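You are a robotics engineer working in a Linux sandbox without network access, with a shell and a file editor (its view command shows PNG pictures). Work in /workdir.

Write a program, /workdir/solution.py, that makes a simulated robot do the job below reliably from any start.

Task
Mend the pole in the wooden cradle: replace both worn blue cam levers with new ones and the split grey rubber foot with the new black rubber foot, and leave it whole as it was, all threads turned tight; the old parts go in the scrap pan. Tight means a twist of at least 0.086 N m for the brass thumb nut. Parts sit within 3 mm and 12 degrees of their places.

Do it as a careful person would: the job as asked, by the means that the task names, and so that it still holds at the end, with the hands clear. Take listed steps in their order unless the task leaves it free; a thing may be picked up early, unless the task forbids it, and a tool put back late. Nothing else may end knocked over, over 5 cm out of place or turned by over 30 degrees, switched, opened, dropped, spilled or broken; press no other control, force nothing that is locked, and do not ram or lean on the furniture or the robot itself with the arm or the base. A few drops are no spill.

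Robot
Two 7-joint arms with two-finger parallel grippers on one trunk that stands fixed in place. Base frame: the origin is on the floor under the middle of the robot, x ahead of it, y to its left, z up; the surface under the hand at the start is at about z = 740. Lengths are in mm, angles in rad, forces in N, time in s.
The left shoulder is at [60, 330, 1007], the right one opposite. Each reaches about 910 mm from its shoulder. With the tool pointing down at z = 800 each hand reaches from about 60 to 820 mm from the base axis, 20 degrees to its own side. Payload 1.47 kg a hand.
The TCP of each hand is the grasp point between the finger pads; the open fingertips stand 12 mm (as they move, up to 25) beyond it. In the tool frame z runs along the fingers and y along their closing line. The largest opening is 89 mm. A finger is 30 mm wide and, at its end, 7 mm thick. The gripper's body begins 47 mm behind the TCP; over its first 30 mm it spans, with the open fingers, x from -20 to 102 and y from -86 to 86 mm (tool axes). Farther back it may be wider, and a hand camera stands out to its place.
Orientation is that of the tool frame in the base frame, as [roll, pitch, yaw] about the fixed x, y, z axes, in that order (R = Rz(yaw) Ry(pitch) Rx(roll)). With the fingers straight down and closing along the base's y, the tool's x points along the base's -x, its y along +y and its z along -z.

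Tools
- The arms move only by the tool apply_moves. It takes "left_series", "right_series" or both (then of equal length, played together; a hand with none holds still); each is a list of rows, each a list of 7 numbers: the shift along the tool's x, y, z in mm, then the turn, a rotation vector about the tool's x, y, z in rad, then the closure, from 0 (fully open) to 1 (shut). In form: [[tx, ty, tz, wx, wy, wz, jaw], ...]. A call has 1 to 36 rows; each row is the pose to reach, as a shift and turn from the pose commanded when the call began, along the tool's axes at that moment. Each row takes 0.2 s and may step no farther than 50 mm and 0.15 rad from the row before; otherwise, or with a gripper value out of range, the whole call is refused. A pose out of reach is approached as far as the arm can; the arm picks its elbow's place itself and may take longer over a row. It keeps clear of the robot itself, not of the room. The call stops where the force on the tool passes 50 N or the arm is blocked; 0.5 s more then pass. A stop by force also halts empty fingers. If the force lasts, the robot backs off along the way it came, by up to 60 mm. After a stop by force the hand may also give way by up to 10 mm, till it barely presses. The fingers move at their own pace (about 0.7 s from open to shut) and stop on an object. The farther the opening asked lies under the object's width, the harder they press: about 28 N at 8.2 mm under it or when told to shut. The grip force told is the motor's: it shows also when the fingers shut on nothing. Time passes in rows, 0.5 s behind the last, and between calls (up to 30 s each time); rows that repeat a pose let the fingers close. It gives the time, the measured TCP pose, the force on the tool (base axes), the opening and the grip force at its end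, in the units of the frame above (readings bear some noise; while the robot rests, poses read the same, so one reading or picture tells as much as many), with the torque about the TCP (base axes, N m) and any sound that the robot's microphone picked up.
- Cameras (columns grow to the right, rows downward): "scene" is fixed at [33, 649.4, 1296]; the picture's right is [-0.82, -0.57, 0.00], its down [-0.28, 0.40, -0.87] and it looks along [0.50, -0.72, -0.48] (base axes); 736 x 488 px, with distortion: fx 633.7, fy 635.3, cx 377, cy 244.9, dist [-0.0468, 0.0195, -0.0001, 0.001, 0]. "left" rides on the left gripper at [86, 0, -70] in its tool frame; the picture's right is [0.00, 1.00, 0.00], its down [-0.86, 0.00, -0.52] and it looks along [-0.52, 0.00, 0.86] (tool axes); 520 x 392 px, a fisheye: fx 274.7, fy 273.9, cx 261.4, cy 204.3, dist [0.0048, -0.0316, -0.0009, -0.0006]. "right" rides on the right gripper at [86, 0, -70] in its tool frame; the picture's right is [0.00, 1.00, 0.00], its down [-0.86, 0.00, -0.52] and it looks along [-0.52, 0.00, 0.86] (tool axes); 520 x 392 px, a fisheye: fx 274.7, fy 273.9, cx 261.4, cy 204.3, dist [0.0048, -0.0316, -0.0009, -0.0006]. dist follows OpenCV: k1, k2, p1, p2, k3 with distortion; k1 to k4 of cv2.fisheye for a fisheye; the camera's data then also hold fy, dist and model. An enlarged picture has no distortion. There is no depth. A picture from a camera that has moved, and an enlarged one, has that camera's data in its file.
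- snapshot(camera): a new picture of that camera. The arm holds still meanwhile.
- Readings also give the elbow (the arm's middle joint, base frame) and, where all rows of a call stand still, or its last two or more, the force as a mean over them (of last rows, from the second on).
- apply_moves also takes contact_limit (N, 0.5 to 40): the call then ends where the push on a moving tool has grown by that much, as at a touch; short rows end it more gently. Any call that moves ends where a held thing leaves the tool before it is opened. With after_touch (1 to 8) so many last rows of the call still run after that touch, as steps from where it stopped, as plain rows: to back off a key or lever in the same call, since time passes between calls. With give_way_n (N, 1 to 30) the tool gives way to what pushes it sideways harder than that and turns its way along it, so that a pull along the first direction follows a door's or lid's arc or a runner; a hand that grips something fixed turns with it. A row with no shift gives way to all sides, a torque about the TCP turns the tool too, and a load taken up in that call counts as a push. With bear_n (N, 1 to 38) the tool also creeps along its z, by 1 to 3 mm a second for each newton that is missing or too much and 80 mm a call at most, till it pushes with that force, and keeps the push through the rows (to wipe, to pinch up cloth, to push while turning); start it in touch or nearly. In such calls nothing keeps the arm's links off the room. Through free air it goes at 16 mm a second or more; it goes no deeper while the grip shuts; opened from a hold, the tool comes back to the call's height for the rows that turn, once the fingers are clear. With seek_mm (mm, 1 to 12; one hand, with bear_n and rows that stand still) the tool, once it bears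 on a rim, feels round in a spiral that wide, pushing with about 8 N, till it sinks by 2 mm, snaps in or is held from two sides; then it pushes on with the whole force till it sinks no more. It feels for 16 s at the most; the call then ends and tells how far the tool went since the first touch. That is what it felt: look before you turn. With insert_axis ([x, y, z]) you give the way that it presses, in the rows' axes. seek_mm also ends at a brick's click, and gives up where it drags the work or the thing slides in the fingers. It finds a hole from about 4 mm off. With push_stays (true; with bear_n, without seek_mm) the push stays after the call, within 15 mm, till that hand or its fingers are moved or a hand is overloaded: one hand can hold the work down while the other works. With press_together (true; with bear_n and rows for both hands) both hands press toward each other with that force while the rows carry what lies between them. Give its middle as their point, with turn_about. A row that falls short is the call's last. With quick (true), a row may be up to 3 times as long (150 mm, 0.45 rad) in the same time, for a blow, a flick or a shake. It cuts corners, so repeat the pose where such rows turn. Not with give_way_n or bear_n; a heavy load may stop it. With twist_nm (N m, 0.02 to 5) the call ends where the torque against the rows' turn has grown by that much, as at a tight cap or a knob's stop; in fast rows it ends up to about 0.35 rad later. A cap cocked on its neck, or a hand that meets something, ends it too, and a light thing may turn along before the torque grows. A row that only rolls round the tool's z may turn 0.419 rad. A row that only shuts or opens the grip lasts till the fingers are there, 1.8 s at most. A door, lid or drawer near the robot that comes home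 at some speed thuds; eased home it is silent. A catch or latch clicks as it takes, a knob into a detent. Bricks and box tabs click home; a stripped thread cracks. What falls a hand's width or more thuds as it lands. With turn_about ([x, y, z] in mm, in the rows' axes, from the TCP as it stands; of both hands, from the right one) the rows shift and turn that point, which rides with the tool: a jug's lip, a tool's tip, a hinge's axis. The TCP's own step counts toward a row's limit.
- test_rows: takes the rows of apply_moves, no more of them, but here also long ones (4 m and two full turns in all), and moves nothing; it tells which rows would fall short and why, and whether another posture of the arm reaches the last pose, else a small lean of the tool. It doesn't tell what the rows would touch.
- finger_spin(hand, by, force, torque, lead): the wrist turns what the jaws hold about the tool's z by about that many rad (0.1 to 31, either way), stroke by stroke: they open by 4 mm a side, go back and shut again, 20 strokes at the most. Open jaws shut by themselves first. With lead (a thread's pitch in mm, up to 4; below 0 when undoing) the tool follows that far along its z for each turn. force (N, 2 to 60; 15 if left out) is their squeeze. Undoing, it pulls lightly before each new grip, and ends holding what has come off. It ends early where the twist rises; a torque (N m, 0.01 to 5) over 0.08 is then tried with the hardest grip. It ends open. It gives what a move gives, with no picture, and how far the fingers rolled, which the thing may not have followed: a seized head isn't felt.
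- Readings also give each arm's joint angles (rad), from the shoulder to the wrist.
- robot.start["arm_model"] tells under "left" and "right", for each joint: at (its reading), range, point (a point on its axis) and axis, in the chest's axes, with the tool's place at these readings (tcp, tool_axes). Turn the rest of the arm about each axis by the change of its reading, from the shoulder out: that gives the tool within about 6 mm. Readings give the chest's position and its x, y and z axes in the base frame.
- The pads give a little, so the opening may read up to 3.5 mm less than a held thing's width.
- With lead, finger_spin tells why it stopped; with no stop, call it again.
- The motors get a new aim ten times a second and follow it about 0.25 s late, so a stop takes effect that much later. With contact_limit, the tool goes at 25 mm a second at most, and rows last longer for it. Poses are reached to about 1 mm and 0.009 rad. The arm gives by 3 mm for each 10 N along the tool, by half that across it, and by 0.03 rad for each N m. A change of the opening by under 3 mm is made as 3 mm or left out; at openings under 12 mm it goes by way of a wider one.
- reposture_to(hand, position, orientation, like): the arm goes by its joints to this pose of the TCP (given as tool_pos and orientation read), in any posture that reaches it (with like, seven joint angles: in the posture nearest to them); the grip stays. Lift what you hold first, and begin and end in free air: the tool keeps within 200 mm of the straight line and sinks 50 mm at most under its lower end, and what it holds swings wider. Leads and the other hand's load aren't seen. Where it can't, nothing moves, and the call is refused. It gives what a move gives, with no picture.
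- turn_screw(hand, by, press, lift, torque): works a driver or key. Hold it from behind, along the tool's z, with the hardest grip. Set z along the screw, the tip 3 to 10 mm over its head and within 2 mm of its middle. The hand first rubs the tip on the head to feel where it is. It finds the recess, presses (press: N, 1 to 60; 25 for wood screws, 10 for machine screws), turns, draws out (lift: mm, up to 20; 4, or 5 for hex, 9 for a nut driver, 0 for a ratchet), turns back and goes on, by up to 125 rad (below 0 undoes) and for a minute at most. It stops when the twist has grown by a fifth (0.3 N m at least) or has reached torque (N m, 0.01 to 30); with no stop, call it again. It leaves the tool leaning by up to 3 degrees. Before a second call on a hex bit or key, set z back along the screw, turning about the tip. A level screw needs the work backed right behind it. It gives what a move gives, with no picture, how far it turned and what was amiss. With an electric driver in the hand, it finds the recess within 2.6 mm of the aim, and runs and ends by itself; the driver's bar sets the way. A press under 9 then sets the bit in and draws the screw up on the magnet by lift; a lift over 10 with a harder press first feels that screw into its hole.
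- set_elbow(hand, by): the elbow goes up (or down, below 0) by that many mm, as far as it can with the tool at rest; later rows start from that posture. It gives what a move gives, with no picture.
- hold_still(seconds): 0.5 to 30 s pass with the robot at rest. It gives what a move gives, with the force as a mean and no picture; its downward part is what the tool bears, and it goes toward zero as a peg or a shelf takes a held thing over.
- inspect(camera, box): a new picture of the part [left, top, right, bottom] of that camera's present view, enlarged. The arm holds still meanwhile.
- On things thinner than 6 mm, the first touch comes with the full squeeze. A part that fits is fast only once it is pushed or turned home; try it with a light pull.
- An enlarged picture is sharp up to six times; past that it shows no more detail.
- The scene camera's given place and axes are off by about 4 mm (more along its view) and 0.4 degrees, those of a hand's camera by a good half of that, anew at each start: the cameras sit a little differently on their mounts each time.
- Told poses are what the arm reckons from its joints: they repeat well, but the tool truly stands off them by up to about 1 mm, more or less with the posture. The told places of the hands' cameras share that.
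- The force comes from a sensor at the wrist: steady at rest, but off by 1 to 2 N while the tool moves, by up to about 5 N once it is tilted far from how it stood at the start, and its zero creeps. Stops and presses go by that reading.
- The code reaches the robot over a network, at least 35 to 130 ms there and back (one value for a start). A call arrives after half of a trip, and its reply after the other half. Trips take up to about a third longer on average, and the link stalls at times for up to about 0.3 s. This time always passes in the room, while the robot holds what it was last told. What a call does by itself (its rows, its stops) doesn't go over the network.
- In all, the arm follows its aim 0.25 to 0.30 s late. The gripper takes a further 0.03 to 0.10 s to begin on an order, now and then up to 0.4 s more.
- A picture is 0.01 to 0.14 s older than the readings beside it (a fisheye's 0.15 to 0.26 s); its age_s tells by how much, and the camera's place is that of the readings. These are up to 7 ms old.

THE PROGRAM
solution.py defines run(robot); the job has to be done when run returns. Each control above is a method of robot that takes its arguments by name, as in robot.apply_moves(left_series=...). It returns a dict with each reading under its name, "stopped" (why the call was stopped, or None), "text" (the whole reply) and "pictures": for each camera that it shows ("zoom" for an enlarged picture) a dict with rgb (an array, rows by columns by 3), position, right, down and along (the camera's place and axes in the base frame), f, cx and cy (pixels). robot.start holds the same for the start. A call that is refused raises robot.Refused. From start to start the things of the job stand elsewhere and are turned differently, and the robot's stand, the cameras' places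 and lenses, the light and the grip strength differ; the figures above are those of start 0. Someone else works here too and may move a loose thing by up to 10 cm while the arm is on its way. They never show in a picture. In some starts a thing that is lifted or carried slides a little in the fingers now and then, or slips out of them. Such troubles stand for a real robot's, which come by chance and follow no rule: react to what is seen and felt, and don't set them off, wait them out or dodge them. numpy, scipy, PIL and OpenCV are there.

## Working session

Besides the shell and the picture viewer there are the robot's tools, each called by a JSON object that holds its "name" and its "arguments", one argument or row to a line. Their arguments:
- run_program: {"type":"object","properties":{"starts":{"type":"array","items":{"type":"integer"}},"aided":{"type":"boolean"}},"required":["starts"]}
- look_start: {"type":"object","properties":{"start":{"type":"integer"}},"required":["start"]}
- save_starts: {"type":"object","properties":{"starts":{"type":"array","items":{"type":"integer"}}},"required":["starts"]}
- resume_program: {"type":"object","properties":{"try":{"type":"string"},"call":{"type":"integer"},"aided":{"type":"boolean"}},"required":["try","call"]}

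Start 0 reads:
t: 0.0
left_tool_pos: [378.9, 98.8, 1078.1]
left_orientation: [3.141, 0.0, -3.142]
left_ft_force: [0.0, 0.2, 0.0]
left_wrist_torque: [-0.02, 0.0, 0.0]
left_opening: 88.9
left_grasp_force: 0.1
left_joint angles: [0.883, -0.295, -0.216, 2.018, -0.063, 1.412, -2.456]
left_elbow: [46.1, 365.0, 1302.2]
right_tool_pos: [407.7, -218.6, 1030.2]
right_orientation: [3.14, 0.0, 3.14]
right_ft_force: [0.0, 0.0, 0.2]
right_wrist_torque: [-0.01, 0.0, 0.0]
right_opening: 88.9
right_grasp_force: 0.1
right_joint angles: [1.372, -0.632, -0.824, 2.215, -0.454, 1.405, -2.403]
right_elbow: [69.0, -479.0, 1265.1]
chest position: [-0.1, 0.1, 1007.0]
chest axes: [[1.0, 0.0004, 0.0], [-0.0004, 1.0, 0.0], [0.0, 0.0, 1.0]]
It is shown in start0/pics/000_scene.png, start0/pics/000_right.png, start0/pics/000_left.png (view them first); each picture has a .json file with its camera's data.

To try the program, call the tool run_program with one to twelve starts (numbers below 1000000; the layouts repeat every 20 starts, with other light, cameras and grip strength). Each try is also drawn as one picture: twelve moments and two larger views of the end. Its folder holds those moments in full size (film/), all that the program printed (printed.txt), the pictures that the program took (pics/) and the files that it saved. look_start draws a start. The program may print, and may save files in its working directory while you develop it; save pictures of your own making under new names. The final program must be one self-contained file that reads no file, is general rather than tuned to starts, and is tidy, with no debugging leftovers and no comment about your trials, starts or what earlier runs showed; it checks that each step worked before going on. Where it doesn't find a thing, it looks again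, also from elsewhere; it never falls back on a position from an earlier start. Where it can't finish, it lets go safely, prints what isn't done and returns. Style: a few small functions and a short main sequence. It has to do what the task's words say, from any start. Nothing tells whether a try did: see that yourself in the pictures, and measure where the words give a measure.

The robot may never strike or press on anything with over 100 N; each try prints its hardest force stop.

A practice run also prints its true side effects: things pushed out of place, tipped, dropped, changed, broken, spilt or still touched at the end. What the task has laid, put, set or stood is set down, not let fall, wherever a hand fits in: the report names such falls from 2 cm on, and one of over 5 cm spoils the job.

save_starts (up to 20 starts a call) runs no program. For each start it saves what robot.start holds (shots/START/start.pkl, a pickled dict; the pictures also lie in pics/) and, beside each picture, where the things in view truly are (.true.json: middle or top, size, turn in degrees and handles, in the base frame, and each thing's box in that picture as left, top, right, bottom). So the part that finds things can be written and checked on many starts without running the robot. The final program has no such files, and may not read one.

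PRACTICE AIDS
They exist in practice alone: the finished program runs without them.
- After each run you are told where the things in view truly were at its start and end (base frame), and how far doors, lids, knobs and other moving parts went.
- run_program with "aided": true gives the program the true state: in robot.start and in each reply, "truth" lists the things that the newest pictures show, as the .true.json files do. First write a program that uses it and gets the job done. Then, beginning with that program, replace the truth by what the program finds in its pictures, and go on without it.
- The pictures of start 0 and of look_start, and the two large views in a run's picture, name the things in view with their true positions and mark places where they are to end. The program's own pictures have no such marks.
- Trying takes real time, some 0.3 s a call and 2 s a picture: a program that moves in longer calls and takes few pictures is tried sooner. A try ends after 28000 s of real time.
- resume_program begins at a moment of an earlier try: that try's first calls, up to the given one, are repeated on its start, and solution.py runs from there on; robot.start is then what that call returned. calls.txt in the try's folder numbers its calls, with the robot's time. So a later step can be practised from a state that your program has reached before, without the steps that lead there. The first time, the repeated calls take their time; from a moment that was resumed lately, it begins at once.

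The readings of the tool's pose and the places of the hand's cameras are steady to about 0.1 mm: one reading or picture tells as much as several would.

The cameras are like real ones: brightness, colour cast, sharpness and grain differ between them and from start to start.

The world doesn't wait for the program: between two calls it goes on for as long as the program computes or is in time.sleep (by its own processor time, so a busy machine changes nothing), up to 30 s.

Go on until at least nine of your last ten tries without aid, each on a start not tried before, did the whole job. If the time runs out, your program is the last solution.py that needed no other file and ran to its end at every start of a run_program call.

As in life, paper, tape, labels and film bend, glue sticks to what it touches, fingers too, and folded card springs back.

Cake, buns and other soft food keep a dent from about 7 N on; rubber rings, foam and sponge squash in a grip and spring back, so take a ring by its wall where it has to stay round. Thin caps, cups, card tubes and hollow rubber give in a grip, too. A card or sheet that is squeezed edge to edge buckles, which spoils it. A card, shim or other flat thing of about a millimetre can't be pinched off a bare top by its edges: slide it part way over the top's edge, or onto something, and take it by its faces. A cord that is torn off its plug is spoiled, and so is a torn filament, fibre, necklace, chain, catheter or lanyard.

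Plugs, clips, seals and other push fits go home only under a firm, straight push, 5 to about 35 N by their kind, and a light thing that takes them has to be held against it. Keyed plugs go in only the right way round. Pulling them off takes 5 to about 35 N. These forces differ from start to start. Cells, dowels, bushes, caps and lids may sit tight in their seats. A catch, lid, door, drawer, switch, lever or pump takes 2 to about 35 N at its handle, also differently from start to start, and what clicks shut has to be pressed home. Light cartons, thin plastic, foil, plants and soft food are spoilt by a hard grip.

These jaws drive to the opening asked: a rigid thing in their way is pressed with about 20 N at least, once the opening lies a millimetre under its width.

```bash
cd /workdir; ls -laR . | head -50; for f in start0/pics/*.json; do echo $f; cat $f; echo; done; nproc; free -g; python3 --version
```

```text
.:
total 16
drwxr-xr-x  4 agent agent 4096 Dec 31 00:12 .
drwxr-xr-x 22 root  root  4096 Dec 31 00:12 ..
drwxr-xr-x  2 agent agent 4096 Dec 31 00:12 pics
drwxr-xr-x  3 agent agent 4096 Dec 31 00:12 start0

./pics:
total 8
drwxr-xr-x 2 agent agent 4096 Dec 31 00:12 .
drwxr-xr-x 4 agent agent 4096 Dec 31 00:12 ..

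./start0:
total 12
drwxr-xr-x 3 agent agent 4096 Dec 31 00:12 .
drwxr-xr-x 4 agent agent 4096 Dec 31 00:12 ..
drwxr-xr-x 2 agent agent 4096 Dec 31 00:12 pics

./start0/pics:
total 1060
drwxr-xr-x 2 agent agent   4096 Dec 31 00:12 .
drwxr-xr-x 3 agent agent   4096 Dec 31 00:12 ..
-rw-r--r-- 1 agent agent    271 Jan  1  1970 000_left.json
-rw-r--r-- 1 agent agent 270697 Jan  1  1970 000_left.png
-rw-r--r-- 1 agent agent    273 Jan  1  1970 000_right.json
-rw-r--r-- 1 agent agent 267231 Jan  1  1970 000_right.png
-rw-r--r-- 1 agent agent    273 Jan  1  1970 000_scene.json
-rw-r--r-- 1 agent agent 517664 Jan  1  1970 000_scene.png
start0/pics/000_left.json
{"position": [292.9, 98.1, 1148.3], "right": [-0.0008, 1.0, -0.0002], "down": [0.8552, 0.0008, 0.5183], "along": [0.5183, 0.0003, -0.8552], "f": 274.7, "cx": 261.4, "cy": 204.3, "fy": 273.9, "dist": [0.0048, -0.0316, -0.0009, -0.0006], "model": "fisheye", "age_s": 0.182}
start0/pics/000_right.json
{"position": [322.9, -218.1, 1101.7], "right": [0.0023, 1.0, 0.0008], "down": [0.8555, -0.0023, 0.5179], "along": [0.5179, -0.0005, -0.8555], "f": 274.7, "cx": 261.4, "cy": 204.3, "fy": 273.9, "dist": [0.0048, -0.0316, -0.0009, -0.0006], "model": "fisheye", "age_s": 0.241}
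start0/pics/000_scene.json
{"position": [33.0, 649.4, 1296.0], "right": [-0.8213, -0.5705, 0.0], "down": [-0.2765, 0.3981, -0.8747], "along": [0.499, -0.7184, -0.4847], "f": 633.7, "cx": 377.0, "cy": 244.9, "fy": 635.3, "dist": [-0.0468, 0.0195, -0.0001, 0.001, 0], "model": "radial", "age_s": 0.108}
2
               total        used        free      shared  buff/cache   available
Mem:               3           0           3           0           0           3
Swap:              0           0           0
Python 3.13.15
```

View /workdir/start0/pics/000_scene.png

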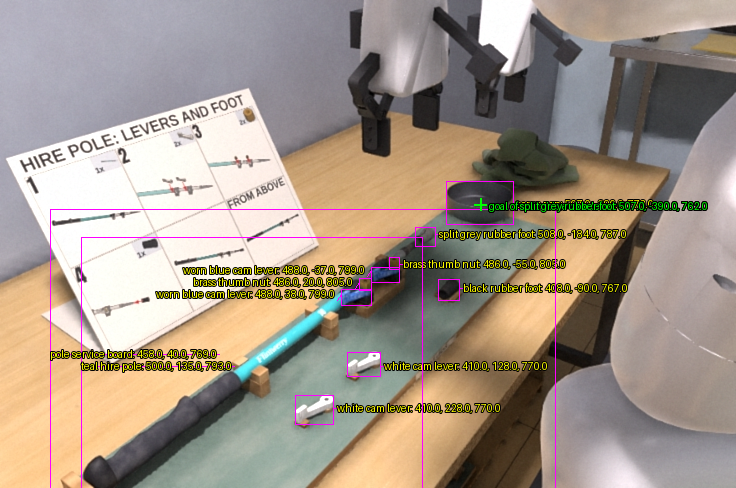

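View /workdir/start0/pics/000_right.png

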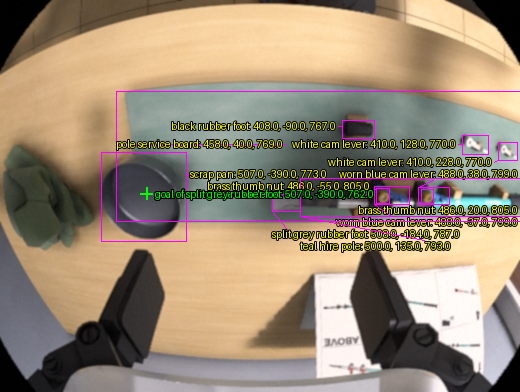

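View /workdir/start0/pics/000_left.png

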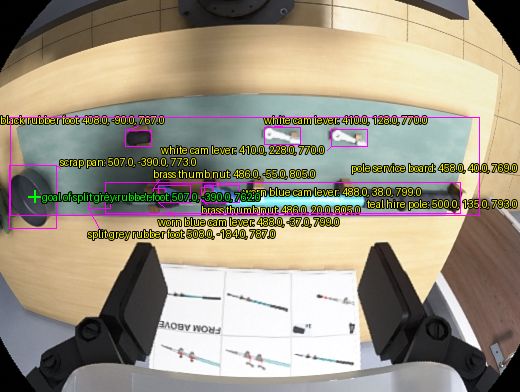

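{"name": "save_starts", "arguments": {
  "starts": [0,1,2,3,4,5,6,7,8,9,10,11,12,13,14,15,16,17,18,19]
}}

```text
shots/0: start.pkl, pics/000_scene.true.json, pics/000_right.true.json, pics/000_left.true.json
shots/1: start.pkl, pics/000_scene.true.json, pics/000_right.true.json, pics/000_left.true.json
shots/2: start.pkl, pics/000_scene.true.json, pics/000_right.true.json, pics/000_left.true.json
shots/3: start.pkl, pics/000_scene.true.json, pics/000_right.true.json, pics/000_left.true.json
shots/4: start.pkl, pics/000_scene.true.json, pics/000_right.true.json, pics/000_left.true.json
shots/5: start.pkl, pics/000_scene.true.json, pics/000_right.true.json, pics/000_left.true.json
shots/6: start.pkl, pics/000_scene.true.json, pics/000_right.true.json, pics/000_left.true.json
shots/7: start.pkl, pics/000_scene.true.json, pics/000_right.true.json, pics/000_left.true.json
shots/8: start.pkl, pics/000_scene.true.json, pics/000_right.true.json, pics/000_left.true.json
shots/9: start.pkl, pics/000_scene.true.json, pics/000_right.true.json, pics/000_left.true.json
shots/10: start.pkl, pics/000_scene.true.json, pics/000_right.true.json, pics/000_left.true.json
shots/11: start.pkl, pics/000_scene.true.json, pics/000_right.true.json, pics/000_left.true.json
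shots/12: start.pkl, pics/000_scene.true.json, pics/000_right.true.json, pics/000_left.true.json
shots/13: start.pkl, pics/000_scene.true.json, pics/000_right.true.json, pics/000_left.true.json
shots/14: start.pkl, pics/000_scene.true.json, pics/000_right.true.json, pics/000_left.true.json
shots/15: start.pkl, pics/000_scene.true.json, pics/000_right.true.json, pics/000_left.true.json
shots/16: start.pkl, pics/000_scene.true.json, pics/000_right.true.json, pics/000_left.true.json
shots/17: start.pkl, pics/000_scene.true.json, pics/000_right.true.json, pics/000_left.true.json
shots/18: start.pkl, pics/000_scene.true.json, pics/000_right.true.json, pics/000_left.true.json
shots/19: start.pkl, pics/000_scene.true.json, pics/000_right.true.json, pics/000_left.true.json
```

```bash
cd /workdir; ls -R . | head -60; python3 -c "import cv2, scipy, numpy; print(cv2.__version__, scipy.__version__, numpy.__version__)"; pip list 2>/dev/null
```

```text
.:
pics
shots
start0

./pics:

./shots:
0
1
10
11
12
13
14
15
16
17
18
19
2
3
4
5
6
7
8
9

./shots/0:
pics
start.pkl

./shots/0/pics:
000_left.json
000_left.png
000_left.true.json
000_right.json
000_right.png
000_right.true.json
000_scene.json
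000_scene.png
000_scene.true.json

./shots/1:
pics
start.pkl

./shots/1/pics:
000_left.json
000_left.png
000_left.true.json
000_right.json
000_right.png
000_right.true.json
000_scene.json
000_scene.png
000_scene.true.json

./shots/10:
4.12.0 1.16.1 2.3.5
```

```bash
cd /workdir; cat shots/0/pics/000_scene.true.json; echo; python3 -c "
import pickle
s=pickle.load(open('shots/0/start.pkl','rb'))
for k,v in s.items():
    if k=='pictures':
        for c,p in v.items(): print(c,{a:(b if a!='rgb' else b.shape) for a,b in p.items()})
    else: print(k,':',v)
"
```

```text
{"time_s": 0.0, "things": [{"name": "white cam lever", "centre": [410.0, 228.0, 770.0], "size": [52.0, 20.0, 18.0], "yaw": -90.0, "tilt": 0, "foot_top_z": [761.0, 779.0], "box": [295, 395, 333, 424]}, {"name": "white cam lever", "centre": [410.0, 128.0, 770.0], "size": [52.0, 20.0, 18.0], "yaw": -90.0, "tilt": 0, "foot_top_z": [761.0, 779.0], "box": [347, 352, 380, 376]}, {"name": "brass thumb nut", "centre": [486.0, 20.0, 805.0], "size": [16.0, 15.0, 12.0], "yaw": -90.0, "tilt": 0, "foot_top_z": [799.0, 811.0], "box": [359, 278, 371, 290]}, {"name": "brass thumb nut", "centre": [486.0, -55.0, 805.0], "size": [16.0, 15.0, 12.0], "yaw": -90.0, "tilt": 0, "foot_top_z": [799.0, 811.0], "box": [389, 257, 399, 269]}, {"name": "black rubber foot", "centre": [408.0, -90.0, 767.0], "size": [23.0, 23.0, 36.0], "yaw": -90.0, "tilt": 90, "foot_top_z": [755.0, 778.0], "box": [438, 279, 459, 300]}, {"name": "worn blue cam lever", "centre": [488.0, 38.0, 799.0], "size": [52.0, 20.0, 18.0], "yaw": -90.0, "tilt": 0, "foot_top_z": [790.0, 808.0], "box": [341, 289, 371, 305]}, {"name": "worn blue cam lever", "centre": [488.0, -37.0, 799.0], "size": [52.0, 20.0, 18.0], "yaw": -90.0, "tilt": 0, "foot_top_z": [790.0, 808.0], "box":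 [371, 267, 399, 282]}, {"name": "split grey rubber foot", "centre": [508.0, -184.0, 787.0], "size": [23.0, 23.0, 36.0], "yaw": 180.0, "tilt": 90, "foot_top_z": [775.0, 798.0], "box": [415, 227, 435, 246]}, {"name": "scrap pan", "centre": [507.0, -390.0, 773.0], "size": [128.0, 128.0, 36.0], "yaw": 86.0, "tilt": 0, "foot_top_z": [755.0, 791.0], "box": [446, 181, 513, 224]}, {"name": "teal hire pole", "centre": [500.0, 135.0, 793.0], "size": [650.0, 47.0, 44.0], "yaw": -90.0, "tilt": 0, "foot_top_z": [771.0, 815.0], "box": [81, 237, 422, 499]}, {"name": "pole service board", "centre": [458.0, 40.0, 769.0], "size": [880.0, 210.0, 59.0], "yaw": -90.0, "tilt": 0, "foot_top_z": [740.0, 799.0], "box": [50, 209, 555, 499]}]}
stopped : None
text : t: 0.0
left_tool_pos: [378.9, 98.8, 1078.1]
left_orientation: [3.141, 0.0, -3.142]
left_ft_force: [0.0, 0.2, 0.0]
left_wrist_torque: [-0.02, 0.0, 0.0]
left_opening: 88.9
left_grasp_force: 0.1
left_joint angles: [0.883, -0.295, -0.216, 2.018, -0.063, 1.412, -2.456]
left_elbow: [46.1, 365.0, 1302.2]
right_tool_pos: [407.7, -218.6, 1030.2]
right_orientation: [3.14, 0.0, 3.14]
right_ft_force: [0.0, 0.0, 0.2]
right_wrist_torque: [-0.01, 0.0, 0.0]
right_opening: 88.9
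right_grasp_force: 0.1
right_joint angles: [1.372, -0.632, -0.824, 2.215, -0.454, 1.405, -2.403]
right_elbow: [69.0, -479.0, 1265.1]
chest position: [-0.1, 0.1, 1007.0]
chest axes: [[1.0, 0.0004, 0.0], [-0.0004, 1.0, 0.0], [0.0, 0.0, 1.0]]
t : 0.0
left_tool_pos : [378.9, 98.8, 1078.1]
left_orientation : [3.141, 0.0, -3.142]
left_ft_force : [0.0, 0.2, 0.0]
left_wrist_torque : [-0.02, 0.0, 0.0]
left_opening : 88.9
left_grasp_force : 0.1
left_joint angles : [0.883, -0.295, -0.216, 2.018, -0.063, 1.412, -2.456]
left_elbow : [46.1, 365.0, 1302.2]
right_tool_pos : [407.7, -218.6, 1030.2]
right_orientation : [3.14, 0.0, 3.14]
right_ft_force : [0.0, 0.0, 0.2]
right_wrist_torque : [-0.01, 0.0, 0.0]
right_opening : 88.9
right_grasp_force : 0.1
right_joint angles : [1.372, -0.632, -0.824, 2.215, -0.454, 1.405, -2.403]
right_elbow : [69.0, -479.0, 1265.1]
chest position : [-0.1, 0.1, 1007.0]
chest axes : [[1.0, 0.0004, 0.0], [-0.0004, 1.0, 0.0], [0.0, 0.0, 1.0]]
scene {'position': array([  33. ,  649.4, 1296. ]), 'right': array([-0.8213, -0.5705,  0.    ]), 'down': array([-0.2765,  0.3981, -0.8747]), 'along': array([ 0.499 , -0.7184, -0.4847]), 'f': 633.7, 'cx': 377.0, 'cy': 244.9, 'fy': 635.3, 'dist': array([-0.0468,  0.0195, -0.0001,  0.001 ,  0.    ]), 'model': 'radial', 'age_s': 0.108, 'rgb': (488, 736, 3)}
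right {'position': array([ 322.9, -218.1, 1101.7]), 'right': array([2.3e-03, 1.0e+00, 8.0e-04]), 'down': array([ 0.8555, -0.0023,  0.5179]), 'along': array([ 5.179e-01, -5.000e-04, -8.555e-01]), 'f': 274.7, 'cx': 261.4, 'cy': 204.3, 'fy': 273.9, 'dist': array([ 0.0048, -0.0316, -0.0009, -0.0006]), 'model': 'fisheye', 'age_s': 0.241, 'rgb': (392, 520, 3)}
left {'position': array([ 292.9,   98.1, 1148.3]), 'right': array([-8.e-04,  1.e+00, -2.e-04]), 'down': array([8.552e-01, 8.000e-04, 5.183e-01]), 'along': array([ 5.183e-01,  3.000e-04, -8.552e-01]), 'f': 274.7, 'cx': 261.4, 'cy': 204.3, 'fy': 273.9, 'dist': array([ 0.0048, -0.0316, -0.0009, -0.0006]), 'model': 'fisheye', 'age_s': 0.182, 'rgb': (392, 520, 3)}
arm_model : {'left': {'at': [0.88331, -0.29479, -0.21625, 2.0169, -0.06353, 1.41284, -2.45533], 'range': [[-3.05433, 3.05433], [-2.02458, 2.05949], [-3.05433, 3.05433], [-0.05236, 3.15905], [-3.05433, 3.05433], [-1.65806, 3.10669], [-3.05433, 3.05433]], 'point': [[60.0, 330.0, 0.0], [60.0, 330.0, 0.0], [6.0, 395.8, 280.4], [45.8, 365.0, 295.3], [320.1, 146.9, 317.9], [320.1, 146.9, 317.9], [378.9, 98.7, 220.9]], 'axis': [[0.0, 0.0, -1.0], [0.7728, 0.6347, 0.0], [0.1844, -0.2245, -0.9569], [0.6245, 0.7785, -0.0623], [-0.7642, 0.6256, 0.1569], [0.6335, 0.7738, 0.0004], [-0.0006, 0.0, 1.0]], 'slides': [False, False, False, False, False, False, False], 'tcp': [379.0, 98.7, 71.1], 'tool_axes': [[-1.0, -0.0003, -0.0006], [-0.0003, 1.0, 0.0], [0.0006, 0.0, -1.0]]}, 'right': {'at': [1.37183, -0.63146, -0.82345, 2.21517, -0.45379, 1.40516, -2.40402], 'range': [[-3.05433, 3.05433], [-2.02458, 2.05949], [-3.05433, 3.05433], [-0.05236, 3.15905], [-3.05433, 3.05433], [-1.65806, 3.10669], [-3.05433, 3.05433]], 'point': [[60.0, -330.0, 0.0], [60.0, -330.0, 0.0], [25.8, -499.5, 236.5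], [69.3, -478.9, 257.6], [351.1, -269.9, 270.0], [351.1, -269.9, 270.0], [407.5, -218.8, 173.1]], 'axis': [[0.0, 0.0, 1.0], [-0.9803, 0.1977, 0.0], [-0.1167, -0.5786, 0.8072], [-0.5492, 0.7148, 0.433], [0.7316, 0.6617, -0.1642], [-0.6707, 0.7417, 0.0006], [0.0001, 0.0009, -1.0]], 'slides': [False, False, False, False, False, False, False], 'tcp': [407.5, -218.7, 23.3], 'tool_axes': [[-1.0, 0.0025, -0.0001], [0.0025, 1.0, 0.0009], [0.0001, 0.0009, -1.0]]}}
```

View /workdir/shots/0/pics/000_scene.png

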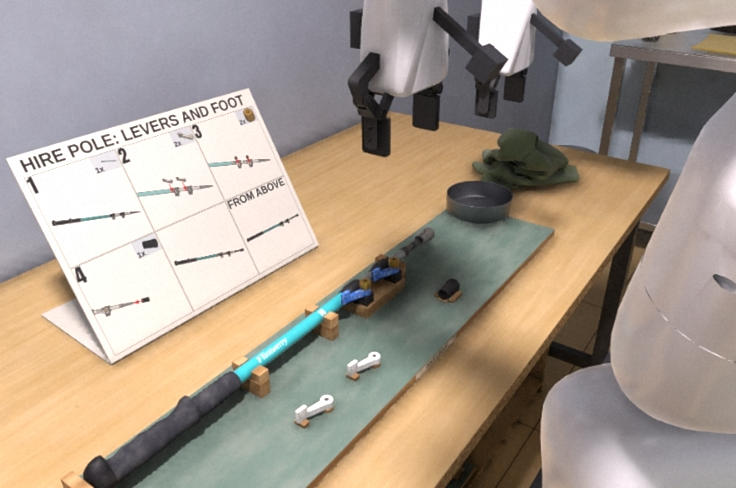

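```bash
cd /workdir; mkdir -p tmp; python3 -c "
import cv2, numpy as np, json
for k in range(2):
    ims=[cv2.resize(cv2.imread(f'shots/{i}/pics/000_scene.png'),(490,325),interpolation=cv2.INTER_AREA) for i in range(k*10,k*10+10)]
    for j,im in enumerate(ims): cv2.putText(im,str(k*10+j),(5,25),0,0.9,(0,0,255),2)
    ims+= [ims[0]*0]*2
    cv2.imwrite(f'tmp/m{k}.jpg',np.vstack([np.hstack(ims[r*3:r*3+3]) for r in range(4)]))
import pickle
for i in range(20):
    th={}
    for c in ['scene','left','right']:
        for t in json.load(open(f'shots/{i}/pics/000_{c}.true.json'))['things']:
            th[(t['name'],tuple(t['centre']))]=t
    s=pickle.load(open(f'shots/{i}/start.pkl','rb'))
    print(i,s['left_tool_pos'],s['right_tool_pos'],s['pictures']['scene']['position'],s['chest position'])
    for k,t in sorted(th.items()): print('    ',t['name'],t['centre'],t['size'],t['yaw'],t['tilt'],t['foot_top_z'])
" > tmp/truth.txt; head -75 tmp/truth.txt; grep -E "^[0-9]|board|pole|pan" tmp/truth.txt | tail -60
```

```text
0 [378.9, 98.8, 1078.1] [407.7, -218.6, 1030.2] [  33.   649.4 1296. ] [-0.1, 0.1, 1007.0]
     black rubber foot [408.0, -90.0, 767.0] [23.0, 23.0, 36.0] -90.0 90 [755.0, 778.0]
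     brass thumb nut [486.0, -55.0, 805.0] [16.0, 15.0, 12.0] -90.0 0 [799.0, 811.0]
     brass thumb nut [486.0, 20.0, 805.0] [16.0, 15.0, 12.0] -90.0 0 [799.0, 811.0]
     pole service board [458.0, 40.0, 769.0] [880.0, 210.0, 59.0] -90.0 0 [740.0, 799.0]
     scrap pan [507.0, -390.0, 773.0] [128.0, 128.0, 36.0] 86.0 0 [755.0, 791.0]
     split grey rubber foot [508.0, -184.0, 787.0] [23.0, 23.0, 36.0] 180.0 90 [775.0, 798.0]
     teal hire pole [500.0, 135.0, 793.0] [650.0, 47.0, 44.0] -90.0 0 [771.0, 815.0]
     white cam lever [410.0, 128.0, 770.0] [52.0, 20.0, 18.0] -90.0 0 [761.0, 779.0]
     white cam lever [410.0, 228.0, 770.0] [52.0, 20.0, 18.0] -90.0 0 [761.0, 779.0]
     worn blue cam lever [488.0, -37.0, 799.0] [52.0, 20.0, 18.0] -90.0 0 [790.0, 808.0]
     worn blue cam lever [488.0, 38.0, 799.0] [52.0, 20.0, 18.0] -90.0 0 [790.0, 808.0]
1 [352.7, 299.2, 1095.0] [388.4, -51.0, 1059.8] [ 102.1  763.9 1393.7] [0.2, -0.0, 1006.9]
     black rubber foot [558.0, 110.0, 767.0] [23.0, 23.0, 36.0] -90.0 90 [755.0, 778.0]
     brass thumb nut [636.0, 145.0, 805.0] [16.0, 15.0, 12.0] -90.0 0 [799.0, 811.0]
     brass thumb nut [636.0, 220.0, 805.0] [16.0, 15.0, 12.0] -90.0 0 [799.0, 811.0]
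     pole service board [608.0, 240.0, 769.0] [880.0, 210.0, 59.0] -90.0 0 [740.0, 799.0]
     scrap pan [611.0, -141.0, 773.0] [128.0, 128.0, 36.0] 7.0 0 [755.0, 791.0]
     split grey rubber foot [658.0, 16.0, 787.0] [23.0, 23.0, 36.0] 180.0 90 [775.0, 798.0]
     teal hire pole [650.0, 335.0, 793.0] [650.0, 47.0, 44.0] -90.0 0 [771.0, 815.0]
     white cam lever [560.0, 328.0, 770.0] [52.0, 20.0, 18.0] -90.0 0 [761.0, 779.0]
     white cam lever [560.0, 428.0, 770.0] [52.0, 20.0, 18.0] -90.0 0 [761.0, 779.0]
     worn blue cam lever [638.0, 163.0, 799.0] [52.0, 20.0, 18.0] -90.0 0 [790.0, 808.0]
     worn blue cam lever [638.0, 238.0, 799.0] [52.0, 20.0, 18.0] -90.0 0 [790.0, 808.0]
2 [409.0, 216.3, 1100.3] [436.3, -154.3, 1039.2] [ 320.7  603.  1529.7] [0.1, -0.2, 1007.1]
     black rubber foot [508.0, 10.0, 767.0] [23.0, 23.0, 36.0] -90.0 90 [755.0, 778.0]
     brass thumb nut [586.0, 45.0, 805.0] [16.0, 15.0, 12.0] -90.0 0 [799.0, 811.0]
     brass thumb nut [586.0, 120.0, 805.0] [16.0, 15.0, 12.0] -90.0 0 [799.0, 811.0]
     pole service board [558.0, 140.0, 769.0] [880.0, 210.0, 59.0] -90.0 0 [740.0, 799.0]
     scrap pan [557.0, -313.0, 771.0] [128.0, 128.0, 36.0] -25.0 13 [734.0, 807.0]
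     split grey rubber foot [608.0, -84.0, 787.0] [23.0, 23.0, 36.0] 180.0 90 [775.0, 798.0]
     teal hire pole [600.0, 235.0, 793.0] [650.0, 47.0, 44.0] -90.0 0 [771.0, 815.0]
     white cam lever [510.0, 228.0, 770.0] [52.0, 20.0, 18.0] -90.0 0 [761.0, 779.0]
     white cam lever [510.0, 328.0, 770.0] [52.0, 20.0, 18.0] -90.0 0 [761.0, 779.0]
     worn blue cam lever [588.0, 63.0, 799.0] [52.0, 20.0, 18.0] -90.0 0 [790.0, 808.0]
     worn blue cam lever [588.0, 138.0, 799.0] [52.0, 20.0, 18.0] -90.0 0 [790.0, 808.0]
3 [358.7, 158.2, 1089.5] [449.3, -274.9, 1029.0] [  10.7  626.2 1151.2] [0.0, 0.0, 1006.8]
     black rubber foot [458.0, -90.0, 767.0] [23.0, 23.0, 36.0] -90.0 90 [755.0, 778.0]
     brass thumb nut [536.0, -55.0, 805.0] [16.0, 15.0, 12.0] -90.0 0 [799.0, 811.0]
     brass thumb nut [536.0, 20.0, 805.0] [16.0, 15.0, 12.0] -90.0 0 [799.0, 811.0]
     pole service board [508.0, 40.0, 769.0] [880.0, 210.0, 59.0] -90.0 0 [740.0, 799.0]
     scrap pan [469.0, -354.0, 773.0] [128.0, 128.0, 36.0] 8.0 0 [755.0, 791.0]
     split grey rubber foot [558.0, -184.0, 787.0] [23.0, 23.0, 36.0] 180.0 90 [775.0, 798.0]
     teal hire pole [550.0, 135.0, 793.0] [650.0, 47.0, 44.0] -90.0 0 [771.0, 815.0]
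     white cam lever [460.0, 128.0, 770.0] [52.0, 20.0, 18.0] -90.0 0 [761.0, 779.0]
     white cam lever [460.0, 228.0, 770.0] [52.0, 20.0, 18.0] -90.0 0 [761.0, 779.0]
     worn blue cam lever [538.0, -37.0, 799.0] [52.0, 20.0, 18.0] -90.0 0 [790.0, 808.0]
     worn blue cam lever [538.0, 38.0, 799.0] [52.0, 20.0, 18.0] -90.0 0 [790.0, 808.0]
4 [353.2, 169.1, 1095.5] [380.5, -92.6, 1117.9] [  22.8  705.4 1187.7] [-0.1, 0.2, 1007.0]
     black rubber foot [458.0, 10.0, 767.0] [23.0, 23.0, 36.0] -90.0 90 [755.0, 778.0]
     brass thumb nut [536.0, 45.0, 805.0] [16.0, 15.0, 12.0] -90.0 0 [799.0, 811.0]
     brass thumb nut [536.0, 120.0, 805.0] [16.0, 15.0, 12.0] -90.0 0 [799.0, 811.0]
     pole service board [508.0, 140.0, 769.0] [880.0, 210.0, 59.0] -90.0 0 [740.0, 799.0]
     scrap pan [415.0, -254.0, 773.0] [128.0, 128.0, 36.0] -4.0 0 [755.0, 791.0]
     split grey rubber foot [558.0, -84.0, 787.0] [23.0, 23.0, 36.0] 180.0 90 [775.0, 798.0]
     teal hire pole [551.0, 235.0, 793.0] [650.0, 47.0, 44.0] -90.0 0 [771.0, 815.0]
     white cam lever [460.0, 228.0, 770.0] [52.0, 20.0, 18.0] -90.0 0 [761.0, 779.0]
     white cam lever [460.0, 328.0, 770.0] [52.0, 20.0, 18.0] -90.0 0 [761.0, 779.0]
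     worn blue cam lever [538.0, 63.0, 799.0] [52.0, 20.0, 18.0] -90.0 0 [790.0, 808.0]
     worn blue cam lever [538.0, 138.0, 799.0] [52.0, 20.0, 18.0] -90.0 0 [790.0, 808.0]
5 [377.6, 268.1, 1123.0] [384.7, -73.2, 1074.9] [ 354.2 -740.2 1097.4] [0.0, -0.1, 1007.1]
     black rubber foot [458.0, 60.0, 767.0] [23.0, 23.0, 36.0] -90.0 90 [755.0, 778.0]
     brass thumb nut [536.0, 95.0, 805.0] [16.0, 15.0, 12.0] -90.0 0 [799.0, 811.0]
     brass thumb nut [536.0, 170.0, 805.0] [16.0, 15.0, 12.0] -90.0 0 [799.0, 811.0]
     pole service board [508.0, 190.0, 769.0] [880.0, 210.0, 59.0] -90.0 0 [740.0, 799.0]
     scrap pan [501.0, -152.0, 773.0] [128.0, 128.0, 36.0] 84.0 0 [755.0, 791.0]
     split grey rubber foot [558.0, -34.0, 787.0] [23.0, 23.0, 36.0] 180.0 90 [775.0, 798.0]
     teal hire pole [551.0, 285.0, 793.0] [650.0, 47.0, 44.0] -90.0 0 [771.0, 815.0]
     white cam lever [460.0, 278.0, 770.0] [52.0, 20.0, 18.0] -90.0 0 [761.0, 779.0]
     white cam lever [460.0, 378.0, 770.0] [52.0, 20.0, 18.0] -90.0 0 [761.0, 779.0]
     worn blue cam lever [538.0, 113.0, 799.0] [52.0, 20.0, 18.0] -90.0 0 [790.0, 808.0]
     worn blue cam lever [538.0, 188.0, 799.0] [52.0, 20.0, 18.0] -90.0 0 [790.0, 808.0]
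6 [382.2, 260.9, 1114.6] [383.4, -80.9, 1062.6] [  51.5   12.  1813.7] [-0.1, -0.0, 1007.1]
     black rubber foot [358.0, 10.0, 767.0] [23.0, 23.0, 36.0] -90.0 90 [755.0, 778.0]
     brass thumb nut [436.0, 45.0, 805.0] [16.0, 15.0, 12.0] -90.0 0 [799.0, 811.0]
     teal hire pole [451.0, 235.0, 793.0] [650.0, 47.0, 44.0] -90.0 0 [771.0, 815.0]
7 [442.9, 369.1, 1075.9] [459.6, -52.2, 1037.9] [ 149.5  784.3 1469.5] [-0.1, -0.1, 1007.0]
     pole leaflet [711.0, 236.0, 873.0] [420.0, 193.0, 265.0] -99.0 0 [740.0, 1005.0]
     pole service board [458.0, 190.0, 769.0] [880.0, 210.0, 59.0] -90.0 0 [740.0, 799.0]
     scrap pan [344.0, -126.0, 771.0] [128.0, 128.0, 36.0] 95.0 14 [737.0, 806.0]
     teal hire pole [501.0, 285.0, 793.0] [650.0, 47.0, 44.0] -90.0 0 [771.0, 815.0]
8 [424.7, 343.4, 1049.7] [387.6, -55.1, 1126.5] [ 200.4 1149.4 1638.4] [-0.1, 0.0, 1007.1]
     pole service board [558.0, 190.0, 769.0] [880.0, 210.0, 59.0] -90.0 0 [740.0, 799.0]
     scrap pan [486.0, -157.0, 773.0] [128.0, 128.0, 36.0] -41.0 0 [755.0, 791.0]
     teal hire pole [601.0, 285.0, 793.0] [650.0, 47.0, 44.0] -90.0 0 [771.0, 815.0]
9 [449.8, 250.8, 1036.4] [356.2, -162.6, 1119.0] [ 319.3  742.6 1503.8] [0.1, -0.0, 1006.9]
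     pole leaflet [765.0, 153.0, 873.0] [420.0, 193.0, 265.0] -99.0 0 [740.0, 1005.0]
     pole service board [408.0, 90.0, 769.0] [880.0, 210.0, 59.0] -90.0 0 [740.0, 799.0]
     scrap pan [298.0, -232.0, 772.0] [128.0, 128.0, 36.0] -121.0 15 [732.0, 813.0]
     teal hire pole [451.0, 185.0, 793.0] [650.0, 47.0, 44.0] -90.0 0 [771.0, 815.0]
10 [331.7, 209.2, 1127.4] [374.2, -114.9, 1111.9] [ 274.9  690.7 1466.9] [-0.2, 0.2, 1007.1]
     pole service board [508.0, 140.0, 769.0] [880.0, 210.0, 59.0] -90.0 0 [740.0, 799.0]
     scrap pan [409.0, -201.0, 773.0] [128.0, 128.0, 36.0] 136.0 0 [755.0, 791.0]
     teal hire pole [550.0, 235.0, 793.0] [650.0, 47.0, 44.0] -90.0 0 [771.0, 815.0]
11 [386.3, 254.8, 1052.5] [461.8, -29.2, 1114.1] [ 256.9 -985.4 1602.8] [-0.1, 0.0, 1007.0]
     pole leaflet [680.0, 170.0, 873.0] [420.0, 193.0, 265.0] -76.0 0 [740.0, 1005.0]
     pole service board [408.0, 190.0, 769.0] [880.0, 210.0, 59.0] -90.0 0 [740.0, 799.0]
     scrap pan [344.0, -228.0, 773.0] [128.0, 128.0, 36.0] -171.0 0 [755.0, 791.0]
     teal hire pole [451.0, 285.0, 793.0] [650.0, 47.0, 44.0] -90.0 0 [771.0, 815.0]
12 [461.1, 179.1, 1076.2] [369.0, -130.4, 1097.5] [ 340.9  822.9 1251.1] [-0.1, 0.1, 1007.0]
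     pole service board [558.0, 90.0, 769.0] [880.0, 210.0, 59.0] -90.0 0 [740.0, 799.0]
     scrap pan [570.0, -258.0, 773.0] [128.0, 128.0, 36.0] -152.0 0 [755.0, 791.0]
     teal hire pole [600.0, 185.0, 793.0] [650.0, 47.0, 44.0] -90.0 0 [771.0, 815.0]
13 [462.3, 320.5, 1024.2] [381.2, -89.8, 1078.9] [  27.3  790.9 1098.9] [0.0, -0.1, 1007.0]
     pole leaflet [821.0, 226.0, 873.0] [420.0, 193.0, 265.0] -69.0 0 [740.0, 1005.0]
     pole service board [458.0, 140.0, 769.0] [880.0, 210.0, 59.0] -90.0 0 [740.0, 799.0]
     scrap pan [401.0, -251.0, 773.0] [128.0, 128.0, 36.0] -14.0 0 [755.0, 791.0]
     teal hire pole [500.0, 235.0, 793.0] [650.0, 47.0, 44.0] -90.0 0 [771.0, 815.0]
14 [438.7, 146.8, 1025.7] [357.5, -159.7, 1106.8] [ 107.9  670.1 1218.9] [0.1, -0.1, 1007.0]
     pole service board [558.0, 40.0, 769.0] [880.0, 210.0, 59.0] -90.0 0 [740.0, 799.0]
     scrap pan [456.0, -387.0, 773.0] [128.0, 128.0, 36.0] 18.0 0 [755.0, 791.0]
     teal hire pole [601.0, 135.0, 793.0] [650.0, 47.0, 44.0] -90.0 0 [771.0, 815.0]
15 [421.7, 191.5, 1022.9] [362.7, -147.0, 1106.8] [  85.6  713.9 1175.3] [0.1, 0.1, 1007.0]
     pole leaflet [777.0, 106.0, 873.0] [420.0, 193.0, 265.0] -90.0 0 [740.0, 1005.0]
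     pole service board [508.0, 40.0, 769.0] [880.0, 210.0, 59.0] -90.0 0 [740.0, 799.0]
     scrap pan [444.0, -304.0, 773.0] [128.0, 128.0, 36.0] -21.0 0 [755.0, 791.0]
     teal hire pole [550.0, 135.0, 793.0] [650.0, 47.0, 44.0] -90.0 0 [771.0, 815.0]
16 [442.6, 134.8, 1057.8] [433.0, -243.8, 1087.6] [-364.7 -513.5 1875. ] [0.1, -0.1, 1007.0]
     pole leaflet [765.0, 88.0, 873.0] [420.0, 193.0, 265.0] -106.0 0 [740.0, 1005.0]
     pole service board [458.0, 40.0, 769.0] [880.0, 210.0, 59.0] -90.0 0 [740.0, 799.0]
     scrap pan [363.0, -379.0, 773.0] [128.0, 128.0, 36.0] -56.0 0 [755.0, 791.0]
     teal hire pole [500.0, 135.0, 793.0] [650.0, 47.0, 44.0] -90.0 0 [771.0, 815.0]
17 [383.4, 259.8, 1102.5] [387.4, -59.2, 1113.2] [  13.9  793.5 1137.2] [0.0, 0.1, 1007.0]
     pole service board [508.0, 190.0, 769.0] [880.0, 210.0, 59.0] -90.0 0 [740.0, 799.0]
     scrap pan [459.0, -247.0, 773.0] [128.0, 128.0, 36.0] -161.0 0 [755.0, 791.0]
     teal hire pole [550.0, 285.0, 793.0] [650.0, 47.0, 44.0] -90.0 0 [771.0, 815.0]
18 [357.2, 160.3, 1094.4] [420.7, -193.4, 1033.7] [ 176.5  678.7 1425.7] [-0.1, -0.2, 1007.0]
     pole service board [458.0, 90.0, 769.0] [880.0, 210.0, 59.0] -90.0 0 [740.0, 799.0]
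     scrap pan [453.0, -298.0, 773.0] [128.0, 128.0, 36.0] 87.0 0 [755.0, 791.0]
     teal hire pole [500.0, 185.0, 793.0] [650.0, 47.0, 44.0] -90.0 0 [771.0, 815.0]
19 [449.1, 354.5, 1036.9] [391.2, 14.1, 1109.8] [ 139.5  847.  1371.2] [-0.0, 0.0, 1006.9]
     pole leaflet [792.0, 263.0, 873.0] [420.0, 193.0, 265.0] -91.0 0 [740.0, 1005.0]
     pole service board [458.0, 240.0, 769.0] [880.0, 210.0, 59.0] -90.0 0 [740.0, 799.0]
     scrap pan [395.0, -148.0, 773.0] [128.0, 128.0, 36.0] 91.0 0 [755.0, 791.0]
     teal hire pole [500.0, 335.0, 793.0] [650.0, 47.0, 44.0] -90.0 0 [771.0, 815.0]
```

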